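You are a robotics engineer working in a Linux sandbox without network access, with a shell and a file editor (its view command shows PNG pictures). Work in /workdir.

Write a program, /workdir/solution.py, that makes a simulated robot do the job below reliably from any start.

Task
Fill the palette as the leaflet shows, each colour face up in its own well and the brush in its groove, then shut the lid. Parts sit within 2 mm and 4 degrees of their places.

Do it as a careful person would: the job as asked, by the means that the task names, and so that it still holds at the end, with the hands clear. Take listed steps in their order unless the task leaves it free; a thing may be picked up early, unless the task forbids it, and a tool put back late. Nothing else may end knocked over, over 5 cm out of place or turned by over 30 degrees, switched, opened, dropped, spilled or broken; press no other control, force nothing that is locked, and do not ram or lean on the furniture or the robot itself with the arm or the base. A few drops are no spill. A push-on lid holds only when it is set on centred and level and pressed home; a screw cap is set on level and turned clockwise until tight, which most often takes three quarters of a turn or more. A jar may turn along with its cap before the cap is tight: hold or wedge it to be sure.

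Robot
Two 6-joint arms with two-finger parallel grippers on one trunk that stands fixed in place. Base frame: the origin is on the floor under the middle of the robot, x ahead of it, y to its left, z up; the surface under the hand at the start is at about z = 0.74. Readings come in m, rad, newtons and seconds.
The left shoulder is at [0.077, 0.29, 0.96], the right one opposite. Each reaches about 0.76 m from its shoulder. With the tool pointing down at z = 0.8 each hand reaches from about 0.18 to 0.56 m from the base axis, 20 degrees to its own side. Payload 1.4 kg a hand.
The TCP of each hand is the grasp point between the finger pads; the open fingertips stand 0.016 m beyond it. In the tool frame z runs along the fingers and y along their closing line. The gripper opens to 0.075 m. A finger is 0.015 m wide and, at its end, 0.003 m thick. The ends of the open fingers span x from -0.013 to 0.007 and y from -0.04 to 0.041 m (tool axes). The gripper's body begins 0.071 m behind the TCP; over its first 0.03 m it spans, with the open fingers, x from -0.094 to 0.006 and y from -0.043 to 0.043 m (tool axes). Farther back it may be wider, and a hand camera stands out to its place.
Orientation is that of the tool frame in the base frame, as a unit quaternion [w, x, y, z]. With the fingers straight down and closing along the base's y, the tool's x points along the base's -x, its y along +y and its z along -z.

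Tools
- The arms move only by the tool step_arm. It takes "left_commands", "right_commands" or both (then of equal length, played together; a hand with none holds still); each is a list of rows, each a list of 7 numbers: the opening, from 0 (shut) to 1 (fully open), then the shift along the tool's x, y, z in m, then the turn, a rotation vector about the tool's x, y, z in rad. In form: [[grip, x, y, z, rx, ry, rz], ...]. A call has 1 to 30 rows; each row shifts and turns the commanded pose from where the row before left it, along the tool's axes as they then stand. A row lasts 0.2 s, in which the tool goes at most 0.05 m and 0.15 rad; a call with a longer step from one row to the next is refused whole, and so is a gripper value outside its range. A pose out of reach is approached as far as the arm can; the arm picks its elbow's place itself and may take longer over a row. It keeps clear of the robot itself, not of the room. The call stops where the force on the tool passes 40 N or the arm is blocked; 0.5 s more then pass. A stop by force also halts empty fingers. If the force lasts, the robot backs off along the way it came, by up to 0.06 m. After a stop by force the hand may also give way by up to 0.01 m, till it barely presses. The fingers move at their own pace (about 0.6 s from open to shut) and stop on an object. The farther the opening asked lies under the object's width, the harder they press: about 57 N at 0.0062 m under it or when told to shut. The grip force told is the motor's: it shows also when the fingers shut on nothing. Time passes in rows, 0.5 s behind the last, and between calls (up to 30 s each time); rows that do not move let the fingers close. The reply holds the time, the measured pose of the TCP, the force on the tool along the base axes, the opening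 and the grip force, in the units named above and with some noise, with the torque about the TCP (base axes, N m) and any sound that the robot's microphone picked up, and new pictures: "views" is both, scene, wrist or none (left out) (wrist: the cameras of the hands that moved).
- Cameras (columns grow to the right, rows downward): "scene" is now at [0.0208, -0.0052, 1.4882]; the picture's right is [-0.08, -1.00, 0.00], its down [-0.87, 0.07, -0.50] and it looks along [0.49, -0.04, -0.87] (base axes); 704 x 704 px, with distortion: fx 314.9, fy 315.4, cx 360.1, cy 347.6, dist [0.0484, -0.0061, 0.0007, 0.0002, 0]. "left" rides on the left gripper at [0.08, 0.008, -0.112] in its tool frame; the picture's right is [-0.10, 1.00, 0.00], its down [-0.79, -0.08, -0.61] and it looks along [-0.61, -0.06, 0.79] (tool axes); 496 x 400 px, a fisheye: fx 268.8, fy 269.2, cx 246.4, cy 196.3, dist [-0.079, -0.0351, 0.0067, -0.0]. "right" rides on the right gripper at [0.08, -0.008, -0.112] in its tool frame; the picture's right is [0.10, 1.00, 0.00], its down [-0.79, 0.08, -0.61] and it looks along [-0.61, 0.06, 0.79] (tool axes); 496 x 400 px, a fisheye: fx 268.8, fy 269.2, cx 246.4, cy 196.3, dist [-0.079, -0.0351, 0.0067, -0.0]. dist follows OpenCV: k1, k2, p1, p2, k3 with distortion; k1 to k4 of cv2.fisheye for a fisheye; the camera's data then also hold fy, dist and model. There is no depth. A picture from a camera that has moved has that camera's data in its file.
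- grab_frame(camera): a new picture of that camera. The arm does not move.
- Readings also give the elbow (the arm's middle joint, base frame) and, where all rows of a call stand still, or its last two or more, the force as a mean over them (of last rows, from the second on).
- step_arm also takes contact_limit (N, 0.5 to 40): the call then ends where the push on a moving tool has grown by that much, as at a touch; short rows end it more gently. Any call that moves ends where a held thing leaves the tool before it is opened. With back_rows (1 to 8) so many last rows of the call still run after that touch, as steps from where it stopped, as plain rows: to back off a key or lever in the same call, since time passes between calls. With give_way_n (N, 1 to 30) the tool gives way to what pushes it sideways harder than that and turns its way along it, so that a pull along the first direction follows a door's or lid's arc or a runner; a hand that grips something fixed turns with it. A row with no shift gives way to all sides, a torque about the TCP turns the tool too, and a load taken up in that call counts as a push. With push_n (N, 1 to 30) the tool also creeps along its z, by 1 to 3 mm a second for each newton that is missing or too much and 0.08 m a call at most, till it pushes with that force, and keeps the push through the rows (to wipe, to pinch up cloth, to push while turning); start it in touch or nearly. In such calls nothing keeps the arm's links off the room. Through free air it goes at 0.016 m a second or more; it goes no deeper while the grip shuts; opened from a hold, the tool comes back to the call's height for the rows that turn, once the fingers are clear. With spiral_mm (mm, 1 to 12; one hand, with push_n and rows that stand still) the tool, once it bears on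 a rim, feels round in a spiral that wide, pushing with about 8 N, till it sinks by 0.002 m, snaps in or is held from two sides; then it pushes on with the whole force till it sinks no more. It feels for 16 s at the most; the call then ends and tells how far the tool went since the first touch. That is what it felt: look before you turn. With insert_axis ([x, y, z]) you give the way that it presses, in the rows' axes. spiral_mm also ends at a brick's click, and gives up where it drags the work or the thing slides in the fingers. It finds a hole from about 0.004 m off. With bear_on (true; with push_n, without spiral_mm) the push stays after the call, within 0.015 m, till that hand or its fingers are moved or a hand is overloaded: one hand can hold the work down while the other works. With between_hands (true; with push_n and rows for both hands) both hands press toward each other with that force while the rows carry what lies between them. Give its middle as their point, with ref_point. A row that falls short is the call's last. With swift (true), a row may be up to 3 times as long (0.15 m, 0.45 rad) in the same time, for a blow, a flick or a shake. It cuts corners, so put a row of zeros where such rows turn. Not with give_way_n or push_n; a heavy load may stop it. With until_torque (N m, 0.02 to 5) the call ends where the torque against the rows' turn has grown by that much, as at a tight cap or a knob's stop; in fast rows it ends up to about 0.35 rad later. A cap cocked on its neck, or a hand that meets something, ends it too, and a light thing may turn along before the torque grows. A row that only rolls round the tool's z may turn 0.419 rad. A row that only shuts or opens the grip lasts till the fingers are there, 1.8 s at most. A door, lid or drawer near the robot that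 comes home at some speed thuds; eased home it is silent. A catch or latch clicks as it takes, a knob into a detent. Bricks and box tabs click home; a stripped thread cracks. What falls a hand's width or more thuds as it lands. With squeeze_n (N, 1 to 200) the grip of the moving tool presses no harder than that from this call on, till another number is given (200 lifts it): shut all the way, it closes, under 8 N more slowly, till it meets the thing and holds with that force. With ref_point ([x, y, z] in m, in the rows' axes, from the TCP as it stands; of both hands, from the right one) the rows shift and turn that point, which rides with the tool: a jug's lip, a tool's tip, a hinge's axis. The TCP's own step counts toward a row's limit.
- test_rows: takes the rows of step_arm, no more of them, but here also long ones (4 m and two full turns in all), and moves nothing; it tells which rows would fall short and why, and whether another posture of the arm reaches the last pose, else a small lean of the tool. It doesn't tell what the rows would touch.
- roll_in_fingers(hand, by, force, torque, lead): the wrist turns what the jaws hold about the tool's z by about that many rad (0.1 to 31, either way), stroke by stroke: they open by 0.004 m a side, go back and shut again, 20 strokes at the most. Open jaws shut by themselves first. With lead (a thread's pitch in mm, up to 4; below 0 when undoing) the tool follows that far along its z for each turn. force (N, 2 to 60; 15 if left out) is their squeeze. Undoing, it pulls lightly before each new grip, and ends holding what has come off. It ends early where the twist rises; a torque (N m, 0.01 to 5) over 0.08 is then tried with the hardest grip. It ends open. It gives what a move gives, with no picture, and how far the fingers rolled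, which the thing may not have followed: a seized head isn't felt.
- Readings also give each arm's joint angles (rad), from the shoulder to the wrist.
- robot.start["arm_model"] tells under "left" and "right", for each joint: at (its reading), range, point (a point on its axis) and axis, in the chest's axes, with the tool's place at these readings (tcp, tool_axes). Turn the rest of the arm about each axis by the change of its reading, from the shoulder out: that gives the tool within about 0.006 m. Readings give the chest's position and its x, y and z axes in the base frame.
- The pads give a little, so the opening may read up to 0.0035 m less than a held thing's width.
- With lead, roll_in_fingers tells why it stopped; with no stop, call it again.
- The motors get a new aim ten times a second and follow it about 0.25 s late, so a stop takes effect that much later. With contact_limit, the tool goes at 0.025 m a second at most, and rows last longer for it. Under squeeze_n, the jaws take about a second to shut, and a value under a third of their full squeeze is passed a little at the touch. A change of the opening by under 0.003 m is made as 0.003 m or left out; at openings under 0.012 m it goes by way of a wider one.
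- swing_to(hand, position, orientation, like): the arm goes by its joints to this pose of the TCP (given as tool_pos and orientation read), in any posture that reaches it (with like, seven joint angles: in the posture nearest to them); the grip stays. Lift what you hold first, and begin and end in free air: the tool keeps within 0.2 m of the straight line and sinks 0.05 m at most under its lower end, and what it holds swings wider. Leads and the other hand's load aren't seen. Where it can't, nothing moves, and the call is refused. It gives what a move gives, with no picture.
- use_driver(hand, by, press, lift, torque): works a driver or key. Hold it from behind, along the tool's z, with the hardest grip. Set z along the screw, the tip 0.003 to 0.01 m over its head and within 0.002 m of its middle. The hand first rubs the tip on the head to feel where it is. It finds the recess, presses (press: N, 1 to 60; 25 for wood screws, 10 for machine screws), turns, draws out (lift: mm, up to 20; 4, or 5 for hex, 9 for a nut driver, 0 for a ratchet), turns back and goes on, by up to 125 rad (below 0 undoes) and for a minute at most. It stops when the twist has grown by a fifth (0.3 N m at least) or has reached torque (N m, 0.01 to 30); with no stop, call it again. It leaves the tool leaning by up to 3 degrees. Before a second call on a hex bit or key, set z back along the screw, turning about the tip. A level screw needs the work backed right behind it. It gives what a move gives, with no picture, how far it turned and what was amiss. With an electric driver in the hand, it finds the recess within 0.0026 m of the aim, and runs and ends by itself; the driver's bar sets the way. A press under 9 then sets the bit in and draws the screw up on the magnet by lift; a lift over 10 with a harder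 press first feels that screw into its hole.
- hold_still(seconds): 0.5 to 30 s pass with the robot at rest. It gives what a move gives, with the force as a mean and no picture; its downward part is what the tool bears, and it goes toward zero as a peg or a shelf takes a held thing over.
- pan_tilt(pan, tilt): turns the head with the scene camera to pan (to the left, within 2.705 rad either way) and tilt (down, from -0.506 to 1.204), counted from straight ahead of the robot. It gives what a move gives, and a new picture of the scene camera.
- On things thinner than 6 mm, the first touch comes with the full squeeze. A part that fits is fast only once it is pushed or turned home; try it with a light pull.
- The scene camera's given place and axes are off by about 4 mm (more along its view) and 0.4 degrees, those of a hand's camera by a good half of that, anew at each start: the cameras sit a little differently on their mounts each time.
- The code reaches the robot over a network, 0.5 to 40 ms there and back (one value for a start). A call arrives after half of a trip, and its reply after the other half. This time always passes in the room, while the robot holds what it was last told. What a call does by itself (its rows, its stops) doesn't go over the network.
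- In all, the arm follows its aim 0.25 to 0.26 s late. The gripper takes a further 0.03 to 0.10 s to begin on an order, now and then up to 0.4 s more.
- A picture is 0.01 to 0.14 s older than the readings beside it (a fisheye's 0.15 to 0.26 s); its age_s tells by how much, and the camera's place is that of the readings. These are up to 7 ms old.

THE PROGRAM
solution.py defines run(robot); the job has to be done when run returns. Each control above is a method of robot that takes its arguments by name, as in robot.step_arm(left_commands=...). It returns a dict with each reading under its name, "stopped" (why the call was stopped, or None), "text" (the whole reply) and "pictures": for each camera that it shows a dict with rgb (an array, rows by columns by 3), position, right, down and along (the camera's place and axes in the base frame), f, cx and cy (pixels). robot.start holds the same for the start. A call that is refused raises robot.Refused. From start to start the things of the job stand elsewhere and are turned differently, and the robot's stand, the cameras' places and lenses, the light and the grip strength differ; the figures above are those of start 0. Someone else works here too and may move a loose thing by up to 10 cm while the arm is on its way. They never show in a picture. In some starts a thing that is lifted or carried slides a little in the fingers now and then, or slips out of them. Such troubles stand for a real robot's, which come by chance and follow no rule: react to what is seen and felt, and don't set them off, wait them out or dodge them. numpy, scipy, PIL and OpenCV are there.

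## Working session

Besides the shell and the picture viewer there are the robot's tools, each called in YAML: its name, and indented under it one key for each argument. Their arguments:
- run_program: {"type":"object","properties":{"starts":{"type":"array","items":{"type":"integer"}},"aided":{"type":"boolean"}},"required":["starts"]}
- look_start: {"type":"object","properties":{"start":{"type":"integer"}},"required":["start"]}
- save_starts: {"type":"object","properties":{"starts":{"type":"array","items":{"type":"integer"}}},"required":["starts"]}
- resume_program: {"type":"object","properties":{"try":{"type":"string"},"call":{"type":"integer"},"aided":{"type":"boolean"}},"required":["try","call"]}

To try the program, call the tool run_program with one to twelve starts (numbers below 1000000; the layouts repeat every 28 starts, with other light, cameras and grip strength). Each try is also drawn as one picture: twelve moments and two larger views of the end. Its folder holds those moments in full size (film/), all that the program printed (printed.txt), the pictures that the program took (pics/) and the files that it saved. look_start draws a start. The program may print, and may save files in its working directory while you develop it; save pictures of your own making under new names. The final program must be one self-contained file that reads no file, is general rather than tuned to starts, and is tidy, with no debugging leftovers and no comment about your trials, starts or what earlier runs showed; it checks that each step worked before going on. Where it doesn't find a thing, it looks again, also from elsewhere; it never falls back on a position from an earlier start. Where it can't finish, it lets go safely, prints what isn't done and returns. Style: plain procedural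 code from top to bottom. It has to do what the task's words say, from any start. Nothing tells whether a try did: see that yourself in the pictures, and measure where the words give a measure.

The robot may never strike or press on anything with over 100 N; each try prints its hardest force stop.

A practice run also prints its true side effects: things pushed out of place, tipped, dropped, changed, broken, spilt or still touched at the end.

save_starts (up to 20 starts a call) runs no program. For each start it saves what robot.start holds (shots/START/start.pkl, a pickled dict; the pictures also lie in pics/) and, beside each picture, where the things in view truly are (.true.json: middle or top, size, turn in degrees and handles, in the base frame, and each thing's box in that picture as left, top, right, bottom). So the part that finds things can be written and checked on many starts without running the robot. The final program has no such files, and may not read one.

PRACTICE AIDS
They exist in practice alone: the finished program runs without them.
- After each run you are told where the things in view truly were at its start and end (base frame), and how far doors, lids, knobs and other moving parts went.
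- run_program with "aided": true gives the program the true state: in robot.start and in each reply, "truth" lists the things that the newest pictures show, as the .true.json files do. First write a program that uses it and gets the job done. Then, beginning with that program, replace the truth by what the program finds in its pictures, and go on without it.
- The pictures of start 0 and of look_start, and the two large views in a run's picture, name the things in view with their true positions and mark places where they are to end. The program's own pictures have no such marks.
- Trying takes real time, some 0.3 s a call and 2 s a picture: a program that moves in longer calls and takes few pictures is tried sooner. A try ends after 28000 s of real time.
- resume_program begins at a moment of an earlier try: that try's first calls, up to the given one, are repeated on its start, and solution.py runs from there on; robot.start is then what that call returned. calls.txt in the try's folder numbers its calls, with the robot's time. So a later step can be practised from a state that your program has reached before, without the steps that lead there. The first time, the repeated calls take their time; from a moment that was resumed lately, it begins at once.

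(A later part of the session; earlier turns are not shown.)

View /workdir/view/a.png

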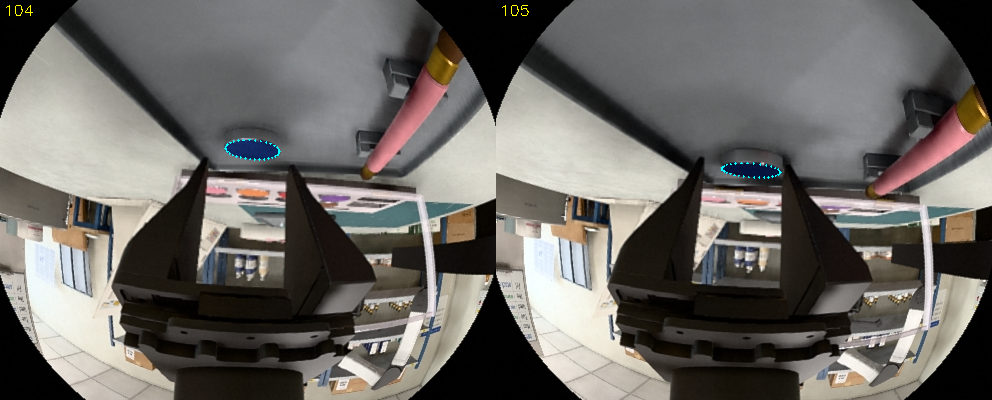

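```bash
cd /workdir && ls && wc -l src/*.py && cat src/a_head.py
```

```text
build.py
dev
old
pics
runs
shots
solution.py
src
start0
view
  163 src/a_head.py
  406 src/b_see.py
  318 src/c_plan.py
  176 src/d_move.py
  289 src/e_look.py
  390 src/f_job.py
   37 src/z_dev.py
 1779 total
"""Fill the make-up palette as its leaflet shows, then shut the lid.

The head camera finds the things roughly. Each grasp and each insertion is then
steered by the hand's own camera, by fitting the known outlines of the parts and
of the wells to its picture, because the arm's readings are too far off for it.
"""
from types import SimpleNamespace

import cv2
import numpy as np
from scipy.sparse.csgraph import dijkstra
from scipy.spatial.transform import Rotation

# ---------------------------------------------------------------- the things

TABLE_Z = 0.74
CASE_HALF = np.array([0.116, 0.060])
CASE_HEIGHT = 0.011
WELL_DEPTH = 0.0055
HINGE_Y = 0.063
LID_LENGTH = 0.126
LID_THICKNESS = 0.008
LID_OPEN = np.radians(108)

# Half lengths of a part, of its coloured face and of its well. A part's frame lies in
# the middle of its face, that of the brush on its axis, so high over its underside.
# It looks the same at all its turns, and can be taken across at all its grip_turns.
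ROUND = SimpleNamespace(half=(0.016, 0.016), face=(0.0153, 0.0153), well=(0.0164, 0.0164),
                        height=0.0075, seated=0.002, lying=0.0115, bite=0.004,
                        turns=np.radians(np.arange(0, 360, 10)), grip_turns=(0,))
OBLONG = SimpleNamespace(half=(0.024, 0.015), face=(0.0233, 0.0143), well=(0.0245, 0.0155),
                         height=0.0075, seated=0.002, lying=0.0115, bite=0.004,
                         turns=np.radians([0, 180]), grip_turns=(0, np.pi / 2))
BRUSH = SimpleNamespace(half=(0.070, 0.005), face=(0.045, 0.005), well=(0.0714, 0.006),
                        height=0.005, seated=0.0, lying=0.016, bite=0.003,
                        turns=np.radians([0, 180]), grip_turns=(0,))

# What the leaflet shows, in its order. Places are in the case's frame: on its top face,
# with x toward the oblong wells and y toward the hinge. Colours are relative to the table's.
LEAFLET = {
    "purple": (ROUND, (0.029, 0.036), (0.67, 0.38, 0.85)),
    "red": (ROUND, (-0.011, 0.036), (1.01, 0.26, 0.31)),
    "orange": (ROUND, (-0.051, 0.036), (1.18, 0.76, 0.55)),
    "pink": (ROUND, (-0.091, 0.036), (1.19, 0.77, 0.89)),
    "brown": (ROUND, (0.029, -0.004), (0.64, 0.40, 0.26)),
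    "blue": (ROUND, (-0.011, -0.004), (0.32, 0.46, 0.94)),
    "teal": (ROUND, (-0.051, -0.004), (0.24, 0.78, 0.84)),
    "green": (ROUND, (-0.091, -0.004), (0.68, 0.90, 0.53)),
    "yellow": (OBLONG, (0.083, -0.004), (1.25, 1.03, 0.53)),
    "cream": (OBLONG, (0.083, 0.036), (1.30, 1.22, 1.12)),
    "brush": (BRUSH, (0.0, -0.041), (1.19, 0.77, 0.89)),
}
CASE_COLOUR = (1.10, 1.02, 1.08)
WELL_COLOUR = (0.25, 0.24, 0.25)

# ---------------------------------------------------------------- the hand

FULL_OPENING = 0.075
TIP_FRONT, TIP_BACK, TIP_END = 0.007, -0.0036, 0.0142
TIP = np.array([0.005, 0.0, 0.0162])
WRIST = np.array([-0.0435, 0.0, -0.167])
SHOULDER_OFFSET, UPPER_ARM, FOREARM, WRIST_LINK = 0.02, 0.264, 0.2524, 0.0737
WRIST_BEND_LIMIT, WRIST_TURN_LIMIT = 1.775, 2.059
TRUNK_FRONT, TRUNK_TOP = 0.166, 1.0
POINTING_DOWN = np.diag([-1.0, 1.0, -1.0])
UP = np.array([0.0, 0.0, 1.0])
MOST_LEAN = np.radians(47)
STOP_OVER_COST = 2.0
HARD_COST, HOPELESS_COST = 11.0, 40.0
CASE_PULL = np.array([-0.04, 0.0, 0.0])
WALL_OPENING = 0.022
CARRY_HEIGHT = 0.036
ASIDE = 0.004
PUSH_HEIGHT = 0.0035
LEVEL, CENTRED = 0.09, 0.0022
OVER_THE_LID = 0.915
SQUEEZE = 40
MOST_TRIES = 12
AIM_SCALE = np.array([1, 1, 1, 0.12, 0.15, 0.15])
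ALL_YAWS = np.radians(np.arange(0, 180, 7.5))

# How far, in pixels, the rounds of a fit look for edges.
NARROW = (5, 3, 1.5, 1.5)
WIDE = (12, 8, 5, 3, 1.5, 1.5)


# ---------------------------------------------------------------- geometry

def turn(vector):
    return cv2.Rodrigues(np.asarray(vector, float))[0]


def frame(position=(0, 0, 0), axes=None):
    pose = np.eye(4)
    pose[:3, 3] = position
    if axes is not None:
        pose[:3, :3] = axes
    return pose


def flat_frame(x, y, z, yaw=0.0):
    return frame((x, y, z), turn(UP * yaw))


def inverse(pose):
    return frame(-pose[:3, :3].T @ pose[:3, 3], pose[:3, :3].T)


def carry(pose, points):
    return np.asarray(points) @ pose[:3, :3].T + pose[:3, 3]


def shifted(pose, shift):
    return frame(shift) @ pose


def yaw_of(pose):
    return np.arctan2(pose[1, 0], pose[0, 0])


def tilt_of(pose):
    return np.arccos(np.clip(pose[2, 2], -1, 1))


def wrap(angle, period=2 * np.pi):
    return (angle + period / 2) % period - period / 2


def unit(vectors):
    return vectors / (np.linalg.norm(vectors, axis=-1, keepdims=True) + 1e-12)


def box_points(xs, ys, zs):
    return np.array(np.meshgrid(xs, ys, zs), float).reshape(3, -1).T


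def outline(shape, half, spacing=0.003):
    """Points on a circle or rectangle round the origin, and their outward normals."""
    if shape is ROUND:
        angles = np.linspace(0, 2 * np.pi, int(2 * np.pi * half[0] / spacing), endpoint=False)
        normals = np.c_[np.cos(angles), np.sin(angles), 0 * angles]
        return normals * half[0], normals
    points, normals = [], []
    for axis in (0, 1):
        reach = half[1 - axis] - 0.002
        for sign in (-1, 1):
            for along in np.linspace(-reach, reach, int(2 * reach / spacing) + 2):
                points.append(np.eye(3)[axis] * sign * half[axis] + np.eye(3)[1 - axis] * along)
                normals.append(np.eye(3)[axis] * sign)
    return np.array(points), np.array(normals)


def covers(shape, half, x, y):
    if shape is ROUND:
        return np.hypot(x, y) <= half[0]
    return (abs(x) <= half[0]) & (abs(y) <= half[1])


def seat_of(part):
    """Where the part belongs, in the case's frame."""
    return flat_frame(*part.well, part.shape.seated)
```

```bash
cd /workdir && cat src/b_see.py
```

```text
# ---------------------------------------------------------------- cameras

def given_camera(picture):
    axes = np.array([picture["right"], picture["down"], picture["along"]], float).T
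    u, _, v = np.linalg.svd(axes)
    return frame(picture["position"], u @ v)


def project(view, points):
    """The pixels at which the view shows these points of the base frame."""
    lens = view.picture
    k = lens["dist"]
    x, y, z = carry(inverse(view.camera), points).T
    if lens.get("model") == "fisheye":
        radius = np.hypot(x, y) + 1e-12
        angle = np.minimum(np.arctan2(radius, z), 1.3)
        scale = angle * np.polyval([k[3], k[2], k[1], k[0], 1], angle ** 2) / radius
        u, v = x * scale, y * scale
    else:
        x, y = x / np.maximum(z, 0.05), y / np.maximum(z, 0.05)
        r2 = np.minimum(x * x + y * y, 4.0)
        scale = np.polyval([k[4], k[1], k[0], 1], r2)
        u = x * scale + 2 * k[2] * x * y + k[3] * (r2 + 2 * x * x)
        v = y * scale + 2 * k[3] * x * y + k[2] * (r2 + 2 * y * y)
    return np.c_[lens["f"] * u + lens["cx"], lens.get("fy", lens["f"]) * v + lens["cy"]]


def sample(image, pixels):
    pixels = pixels.astype(np.float32)
    return cv2.remap(image, pixels[..., 0], pixels[..., 1], cv2.INTER_LINEAR)


def top_view(view, middle, half, pitch):
    """The picture laid onto the level plane through middle: columns along x, rows along y."""
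    xs = middle[0] + np.arange(-half[0], half[0], pitch)
    ys = middle[1] + np.arange(-half[1], half[1], pitch)
    pixels = project(view, box_points(xs, ys, [middle[2]])).reshape(len(ys), len(xs), 2)
    return sample(view.rgb, pixels), (sample(view.free, pixels) > 0.99).astype(np.float32), xs, ys


def table_white(view):
    """The table's colour in this view, taken as the middling hue of its bright part."""
    top, seen, _, _ = top_view(view, (0.42, 0.0, TABLE_Z), (0.24, 0.5), 0.005)
    colours = top[seen > 0]
    level = colours.mean(1)
    plain = np.ptp(colours, axis=1) < 0.35 * level
    bright = plain & (level >= np.percentile(level[plain], 45))
    unclipped = bright & (colours.max(1) < 250)
    use = unclipped if unclipped.sum() > 0.1 * bright.sum() else bright
    return np.median(colours[use] / level[use, None], 0) * np.median(level[bright])


def head_view(picture):
    rgb = picture["rgb"].astype(np.float32)
    view = SimpleNamespace(picture=picture, camera=given_camera(picture), rgb=rgb,
                           free=np.ones(rgb.shape[:2], np.float32), near=False)
    view.rgb = rgb / table_white(view).astype(np.float32)
    return view


def blank_out(free, view, points, margin):
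    """Mark what a convex body with these corners hides."""
    hull = cv2.convexHull(np.round(project(view, points) * 8).astype(np.int32))
    cv2.fillConvexPoly(free, hull, 0, shift=3)
    cv2.polylines(free, [hull], True, 0, 2 * margin, shift=3)


def finger_thickness(back):
    return np.interp(back, [0, 0.02, 0.034, 0.08], [0.0022, 0.006, 0.0105, 0.028])


def finger_rear(back):
    return np.interp(back, [0, 0.02, 0.07, 0.08], [TIP_BACK, -0.0205, -0.075, -0.075])


def finger_points(opening, side, backs):
    """Corners of a finger's sections, so far back from its end, in the tool frame."""
    return np.vstack([box_points([TIP_FRONT, finger_rear(back)],
                                 side * (opening / 2 + np.array([0, finger_thickness(back)])),
                                 [TIP_END - back]) for back in backs])


def hand_view(hand, picture):
    """A hand camera's picture, placed by its calibrated mount, with the gripper masked."""
    tool, opening = hand.reading, hand.opening
    rgb = picture["rgb"].astype(np.float32) / hand.white
    view = SimpleNamespace(picture=picture, camera=tool @ hand.mount, tool=tool, rgb=rgb,
                           opening=opening, near=True)
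    rows, columns = np.indices(rgb.shape[:2])
    in_lens = np.hypot(columns - picture["cx"], rows - picture["cy"]) < 0.86 * picture["f"]
    view.free = in_lens.astype(np.float32)
    for side in (-1, 1):
        for backs in ((0, 0.02), (0.02, 0.034), (0.034, 0.055, 0.08)):
            blank_out(view.free, view, carry(tool, finger_points(opening, side, backs)), 1)
    body = box_points([-0.094, 0.008], np.linspace(-0.07, 0.07, 5), [-0.064, -0.13])
    blank_out(view.free, view, carry(tool, body), 2)
    return view


def body_points(shape):
    rim = outline(shape, shape.half)[0] if shape is ROUND else box_points(
        [-shape.half[0], shape.half[0]], [-shape.half[1], shape.half[1]], [0])
    top = shape.height if shape is BRUSH else 0.0
    return np.vstack([rim + UP * top, rim - UP * shape.height])


# ---------------------------------------------------------------- finding things roughly

def hue_and_saturation(rgb):
    rgb = np.asarray(rgb, np.float32)
    a = rgb[..., 0] - (rgb[..., 1] + rgb[..., 2]) / 2
    b = 0.866 * (rgb[..., 1] - rgb[..., 2])
    return np.degrees(np.arctan2(b, a)), np.hypot(a, b) / (rgb.mean(-1) + 0.02)


def likeness(view, rgb, part):
    """From 0 to 1, how much each pixel looks like the part's colour."""
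    hue, saturation = hue_and_saturation(rgb)
    own_hue, own_saturation = hue_and_saturation(part.colour)
    level = rgb.mean(-1) / np.mean(part.colour)
    if part.name == "cream":
        warm = (rgb[..., 0] - rgb[..., 2]) / (rgb.mean(-1) + 0.02)
        fits = np.interp(level, [0.55, 0.9], [0, 1]) * np.interp(warm, [-0.03, 0.08], [0.6, 1])
        if view.near:
            fits = np.maximum(0.7 * fits, np.interp(level, [0.25, 0.45], [0, 1]) * np.interp(warm, [0.04, 0.1], [0, 1]))
        return fits * np.interp(saturation, [0.3, 0.4], [1, 0])
    fits = np.interp(abs(wrap(hue - own_hue, 360)), [10, 19], [1, 0])
    fits *= np.interp(saturation / own_saturation, [0.35, 0.6, 1.9, 2.5], [0, 1, 1, 0])
    if view.near:
        return fits * np.interp(level * saturation / own_saturation, [0.15, 0.55], [0, 1])
    return fits * np.interp(level, [0.5, 0.7, 1.35, 1.7], [0.15, 1, 1, 0])


def stencil_grid(radius, pitch, yaw):
    steps = np.arange(-int(radius / pitch) - 1, int(radius / pitch) + 2) * pitch
    x, y = np.meshgrid(steps, steps)
    return x * np.cos(yaw) + y * np.sin(yaw), y * np.cos(yaw) - x * np.sin(yaw)


def slide(image, stencil):
    return cv2.filter2D(image.astype(np.float32), -1, stencil.astype(np.float32),
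                        borderType=cv2.BORDER_CONSTANT)


def spot_part(view, part, middle, half, yaws, skip=None):
    """Best match of the part's shape and colour near middle, as (score, pose)."""
    shape = part.shape
    pitch = 0.0015 if view.near else 0.002
    border = shape.half[0] + 0.01
    top, seen, xs, ys = top_view(view, middle, np.add(half, border), pitch)
    like = likeness(view, top, part) * seen
    allowed = (abs(xs - middle[0]) <= half[0]) & (abs(ys - middle[1]) <= half[1])[:, None]
    if skip is not None:
        allowed &= ~skip(*np.meshgrid(xs, ys))
    best = (0.0, None)
    for yaw in ([0.0] if shape is ROUND else yaws):
        x, y = stencil_grid(np.hypot(*shape.face) + 0.012, pitch, yaw)
        inside = covers(shape, np.subtract(shape.face, 0.001), x, y)
        around = covers(shape, np.add(shape.face, 0.008), x, y)
        around &= ~covers(shape, np.add(shape.face, 0.002), x, y)
        score = slide(like, inside) / np.maximum(slide(seen, inside), 0.6 * inside.sum())
        score -= slide(like, around) / np.maximum(slide(seen, around), 0.3 * around.sum())
        score = cv2.GaussianBlur(score, (0, 0), 0.7) * allowed
        row, column = np.unravel_index(score.argmax(), score.shape)
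        if score[row, column] > best[0]:
            best = (score[row, column], flat_frame(xs[column], ys[row], middle[2], yaw))
    return best


def spot_case(view, parts, middle, half, yaws, free=None):
    """Best correlation with a drawing of the case as it should be now, as (score, pose)."""
    pitch = 0.003
    masked = SimpleNamespace(**{**vars(view), "free": view.free if free is None else free})
    top, seen, xs, ys = top_view(masked, middle, np.add(half, 0.13), pitch)
    top = cv2.split(top * seen[..., None])
    squares = sum(channel ** 2 for channel in top)
    allowed = (abs(xs - middle[0]) <= half[0]) & (abs(ys - middle[1]) <= half[1])[:, None]
    best = (0.0, None)
    for yaw in yaws:
        x, y = stencil_grid(np.hypot(*CASE_HALF), pitch, yaw)
        area = covers(OBLONG, CASE_HALF, x, y)
        drawing = np.ones(x.shape + (3,)) * CASE_COLOUR
        for part in parts:
            dx, dy = x - part.well[0], y - part.well[1]
            drawing[covers(part.shape, part.shape.well, dx, dy)] = WELL_COLOUR
            if part.placed:
                drawing[covers(part.shape, part.shape.face, dx, dy)] = part.colour
            if part.loose:
                area &= ~covers(part.shape, np.add(part.shape.well, 0.004), dx, dy)
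        drawing = cv2.split(cv2.GaussianBlur(drawing, (0, 0), 0.7) * area[..., None])
        count = np.maximum(slide(seen, area), 1)
        shared = 0
        spread_top = slide(squares, area)
        spread_drawing = slide(seen, sum(channel ** 2 for channel in drawing))
        for real, drawn in zip(top, drawing):
            sum_real, sum_drawn = slide(real, area), slide(seen, drawn)
            shared = shared + slide(real, drawn) - sum_real * sum_drawn / count
            spread_top -= sum_real ** 2 / count
            spread_drawing -= sum_drawn ** 2 / count
        score = shared / np.sqrt(np.maximum(spread_top, 1) * np.maximum(spread_drawing, 1))
        score *= allowed * np.minimum(count / (0.45 * area.sum()), 1)
        row, column = np.unravel_index(score.argmax(), score.shape)
        if score[row, column] > best[0]:
            best = (score[row, column], flat_frame(xs[column], ys[row], middle[2], yaw))
    return best


def free_spots(view, case, part):
    """Bare places on the table on which the part stands out, the best first, and their costs."""
    top, _, xs, ys = top_view(view, (0.38, 0, TABLE_Z), (0.19, 0.38), 0.004)
    top = cv2.medianBlur(top, 5)
    size = int(2 * (part.shape.half[0] + 0.025) / 0.004)
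    window = cv2.getStructuringElement(cv2.MORPH_ELLIPSE, (size, size))
    busy = (cv2.dilate(top, window) - cv2.erode(top, window)).max(-1)
    x, y = np.meshgrid(xs, ys)
    from_case = abs(carry(inverse(case.pose), np.stack([x, y, 0 * x], -1))[..., :2]) - CASE_HALF
    costs = 12 * busy + 3 * likeness(SimpleNamespace(near=True), top, part) + 0.3 * hue_and_saturation(top)[1]
    costs += 100 * np.maximum(0.06 + part.shape.half[0] - from_case.max(-1), 0)
    costs += 100 * np.maximum(abs(x - 0.34) - 0.055, 0) + (y / 0.2) ** 2
    spots, costs = np.c_[x[::4, ::4].ravel(), y[::4, ::4].ravel()], costs[::4, ::4].ravel()
    best = np.argsort(costs)[:70]
    return spots[best], costs[best]


def clutter(view, part, tools, width):
    """For each pose of the tool, how much the ground under its open fingers differs from the rest."""
    def colours(points):
        return sample(view.rgb, project(view, points)[None])[0]

    ring = outline(part.shape, np.add(part.shape.half, 0.01))[0]
    ground = np.median(colours(carry(part.pose, ring)), 0)
    outward = width / 2 + np.array([0.006, 0.008, 0.010, 0.012])
    feet = box_points([-0.005, 0.002, 0.009], np.r_[-outward, outward], [TIP[2]])
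    under = colours(np.vstack([carry(tool, feet) for tool in tools])).reshape(len(tools), -1, 3)
    return np.clip(abs(under - ground).max(-1) / ground.mean() - 0.08, 0, 0.25).mean(1)


# ---------------------------------------------------------------- fitting outlines

def edge_set(points, normals, signal, free, weight=1.0, vote=1.0):
    """Outline points at which the colour, weighed by signal, falls along the normals.

    Without a signal, any change of colour counts. The points pull at a fit with their
    weight, and count with their vote when it is judged.
    """
    return SimpleNamespace(points=points, normals=normals, signal=signal, free=free, weight=weight, vote=vote)


def find_edges(view, pose, edges, reach):
    """Look across each outline point for the steepest step.

    Gives the points that the view shows, with the step's pixel, direction and weight.
    """
    points = carry(pose, edges.points)
    normals = edges.normals @ pose[:3, :3].T
    at = project(view, points)
    facing = np.where(abs(edges.normals[:, 2:]) < 1e-6, pose[:3, 2], points - view.camera[:3, 3])
    tangent = unit(project(view, points + 1e-4 * unit(np.cross(facing, normals))) - at)
    across = np.c_[tangent[:, 1], -tangent[:, 0]]
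    across *= np.sign(((project(view, points + 1e-4 * normals) - at) * across).sum(1))[:, None]
    steps = np.arange(-reach - 1, reach + 1.01, 0.25)
    line = at[:, None] + steps[:, None] * across[:, None]
    profile = sum(sample(view.rgb, line + side * tangent[:, None]) for side in (-0.7, 0, 0.7)) / 3
    if edges.signal is None:
        fall = np.linalg.norm(np.sqrt(profile[:, :-6]) - np.sqrt(profile[:, 6:]), axis=2)
    else:
        fall = (profile[:, :-6] - profile[:, 6:]) @ edges.signal
    open_line = sample(edges.free, line)[:, 3:-3] > 0.5
    fall = fall * open_line
    steps = steps[3:-3]
    index = np.arange(len(at))
    peak = np.clip(fall.argmax(1), 1, len(steps) - 2)
    before, top, after = (fall[index, peak + shift] for shift in (-1, 0, 1))
    fine = np.clip(0.5 * (before - after) / np.minimum(before - 2 * top + after, -1e-9), -1, 1)
    found = at + (steps[peak] + 0.25 * fine)[:, None] * across
    shown = open_line[:, abs(steps) <= 1].all(1)
    if not shown.any():
        return edges.points[shown], found[shown], across[shown], top[shown]
    strong = np.clip(top / max(np.percentile(top[shown], 75), 0.03) * 2 - 0.4, 0, 1)
    strong *= (top >= before) & (top >= after)
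    return edges.points[shown], found[shown], across[shown], (strong * edges.weight)[shown]


def fit_pose(view, pose, edge_sets, reaches, slack, near=0.8):
    """Move pose until its outlines lie on the picture's edges, as (pose, share that are near).

    edge_sets(pose) lists the outlines. slack is the doubt of the first pose: shifts
    along and turns about its own axes.
    """
    first, stiffness, share = pose, 1 / np.square(slack), 0.0
    for reach in reaches:
        sets = edge_sets(pose)
        found = [find_edges(view, pose, edges, reach) for edges in sets]
        votes = np.repeat([edges.vote for edges in sets], [len(shown) for shown, *_ in found])
        points, pixels, across, strength = (np.concatenate(column) for column in zip(*found))
        if np.count_nonzero(strength) < 8:
            return pose, 0.0
        for scale in np.array([0.5, 0.3, 0.2, 0.2]) * reach:
            at = project(view, carry(pose, points))
            miss = ((pixels - at) * across).sum(1)
            slope = np.array([((project(view, carry(pose, points + 1e-5 * axis)) - at) * across).sum(1)
                              for axis in np.eye(3)]).T / 1e-5
            slope = np.c_[slope, np.cross(points, slope)]
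            weight = strength / (1 + (miss / scale) ** 2) ** 2 / (0.5 * reach) ** 2 / 0.3
            moved = inverse(first) @ pose
            moved = np.r_[moved[:3, 3], Rotation.from_matrix(moved[:3, :3]).as_rotvec()]
            step = np.linalg.solve(slope.T @ (slope * weight[:, None]) + np.diag(stiffness),
                                   slope.T @ (miss * weight) - stiffness * moved)
            pose = pose @ frame(step[:3], turn(step[3:]))
        share = np.average((abs(miss) < near) & (strength > 0), weights=votes)
    return pose, share


def colour_signal(part):
    """Weights of red, green and blue that tell the part's face from all greys."""
    if part.name == "cream":
        return np.array([0.8, 0.3, -1.0])
    return unit(np.array(part.colour) - np.mean(part.colour))


def part_edges(view, part, pose, free, weight=1.0, by_colour=True):
    """The part's outlines in its own frame."""
    shape = part.shape
    if shape is not BRUSH:
        signal = colour_signal(part) if by_colour else None
        return [edge_set(*outline(shape, shape.face, 0.0015), signal, free, weight)]
    eye = carry(inverse(pose), view.camera[:3, 3])
    toward = unit(eye * [0, 1, 1])
    beside = np.cross([1, 0, 0], toward)
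    radius, reach = shape.face[1], shape.face[0]
    along = np.outer(np.arange(-reach + 0.004, reach - 0.003, 0.002), [1, 0, 0])
    sets = [edge_set(along + side * radius * beside, np.tile(side * beside, (len(along), 1)),
                     colour_signal(part), free, weight) for side in (-1, 1)]
    arc = radius * np.array([np.cos(a) * toward + np.sin(a) * beside for a in np.linspace(-0.5, 0.5, 5)])
    for end in (-1, 1):
        sets.append(edge_set(arc + [end * reach, 0, 0], np.tile([end, 0.0, 0.0], (len(arc), 1)),
                             (0.1, -0.7, 0.9), free, 4 * weight))
    return sets


def loose_slack(shape, sway=0.05):
    """The doubt of a lying part's pose, whose tilt is good within sway."""
    return np.array([0.02, 0.02, 0.02, 1e-4 if shape is BRUSH else sway, sway, 1e-4 if shape is ROUND else 0.3])


def held_slack(part, grasp):
    """The doubt of a held part's pose: it can only slide along the flat jaws and swing between them."""
    swing = 0.006 if part.name == "cream" else 0.05  # Its outline is too faint to tell its tilt.
    across = bool(grasp.turn)
    return np.r_[np.roll([0.005, 0.0005], across), 0.005, np.roll([0.005, swing], across), 0.005]


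def fit_part(view, part, pose, reaches, slack, by_colour=True):
    return fit_pose(view, pose, lambda now: part_edges(view, part, now, view.free, 1.0, by_colour), reaches, slack)


def fit_case(view, parts, pose, reaches, free=None):
    """Fit the empty wells, the case's rim and, less trusted, the pans that are in."""
    free = view.free if free is None else free

    def edge_sets(now):
        beside_parts, sets = free.copy(), []
        for part in parts:
            if part.placed or part.loose:
                seat = seat_of(part)
                blank_out(beside_parts, view, carry(now @ seat, body_points(part.shape)), 1 + 3 * part.loose)
            if part.placed and part.shape is not BRUSH:
                for edges in part_edges(view, part, now @ seat, free, 0.1):
                    edges.points = carry(seat, edges.points)
                    sets.append(edges)
        for part in parts:
            if not (part.placed or part.loose):
                points, normals = outline(part.shape, part.shape.well)
                sets.append(edge_set(points + [*part.well, 0], normals, (-0.4, -0.3, -0.3), beside_parts))
        rim = outline(OBLONG, CASE_HALF, 0.005)
        return sets + [edge_set(*rim, (0.7, -0.1, 0.2), beside_parts, 0.4, 0.3)]

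    return fit_pose(view, pose, edge_sets, reaches, (0.02, 0.02, 0.02, 0.1, 0.1, 0.3), near=1.5)


def finger_edges(opening, free):
    """The outlines of the fingers' ends as their camera sees them, in the tool frame."""
    points, normals = [], []
    for side in (-1, 1):
        for back in np.arange(0.002, 0.034, 0.001):
            outer = np.polyval([253.6, -10.04, 0.288, 0.0022], back)
            points.append([TIP_FRONT, side * (opening / 2 + outer), TIP_END - back])
            normals.append([0, side, 0.2])
            if back < 0.02:
                points.append([np.polyval([8.9, -1, TIP_BACK], back), side * opening / 2, TIP_END - back])
                normals.append([0, -side, 0.01])
        for outer in (0.0008, 0.0011, 0.0014):
            points.append([TIP_FRONT, side * (opening / 2 + outer), TIP_END])
            normals.append([0, 0, 1])
    return [edge_set(np.array(points), np.array(normals), (-0.4, -0.3, -0.3), free)]


def fit_mount(hand, view):
    """Where the camera truly sits on the gripper, as (mount, share of the outline that fits)."""
    dark = SimpleNamespace(**{**vars(view), "rgb": np.log(view.rgb + 0.25)})
    edges = finger_edges(view.opening, np.ones_like(view.free))
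    tool, share = fit_pose(dark, view.tool, lambda now: edges, (9, 7, 5, 3, 2, 1.5, 1.5),
                           (0.01, 0.01, 0.01, 0.001, 0.001, 0.001))
    return inverse(tool) @ view.camera, share
```

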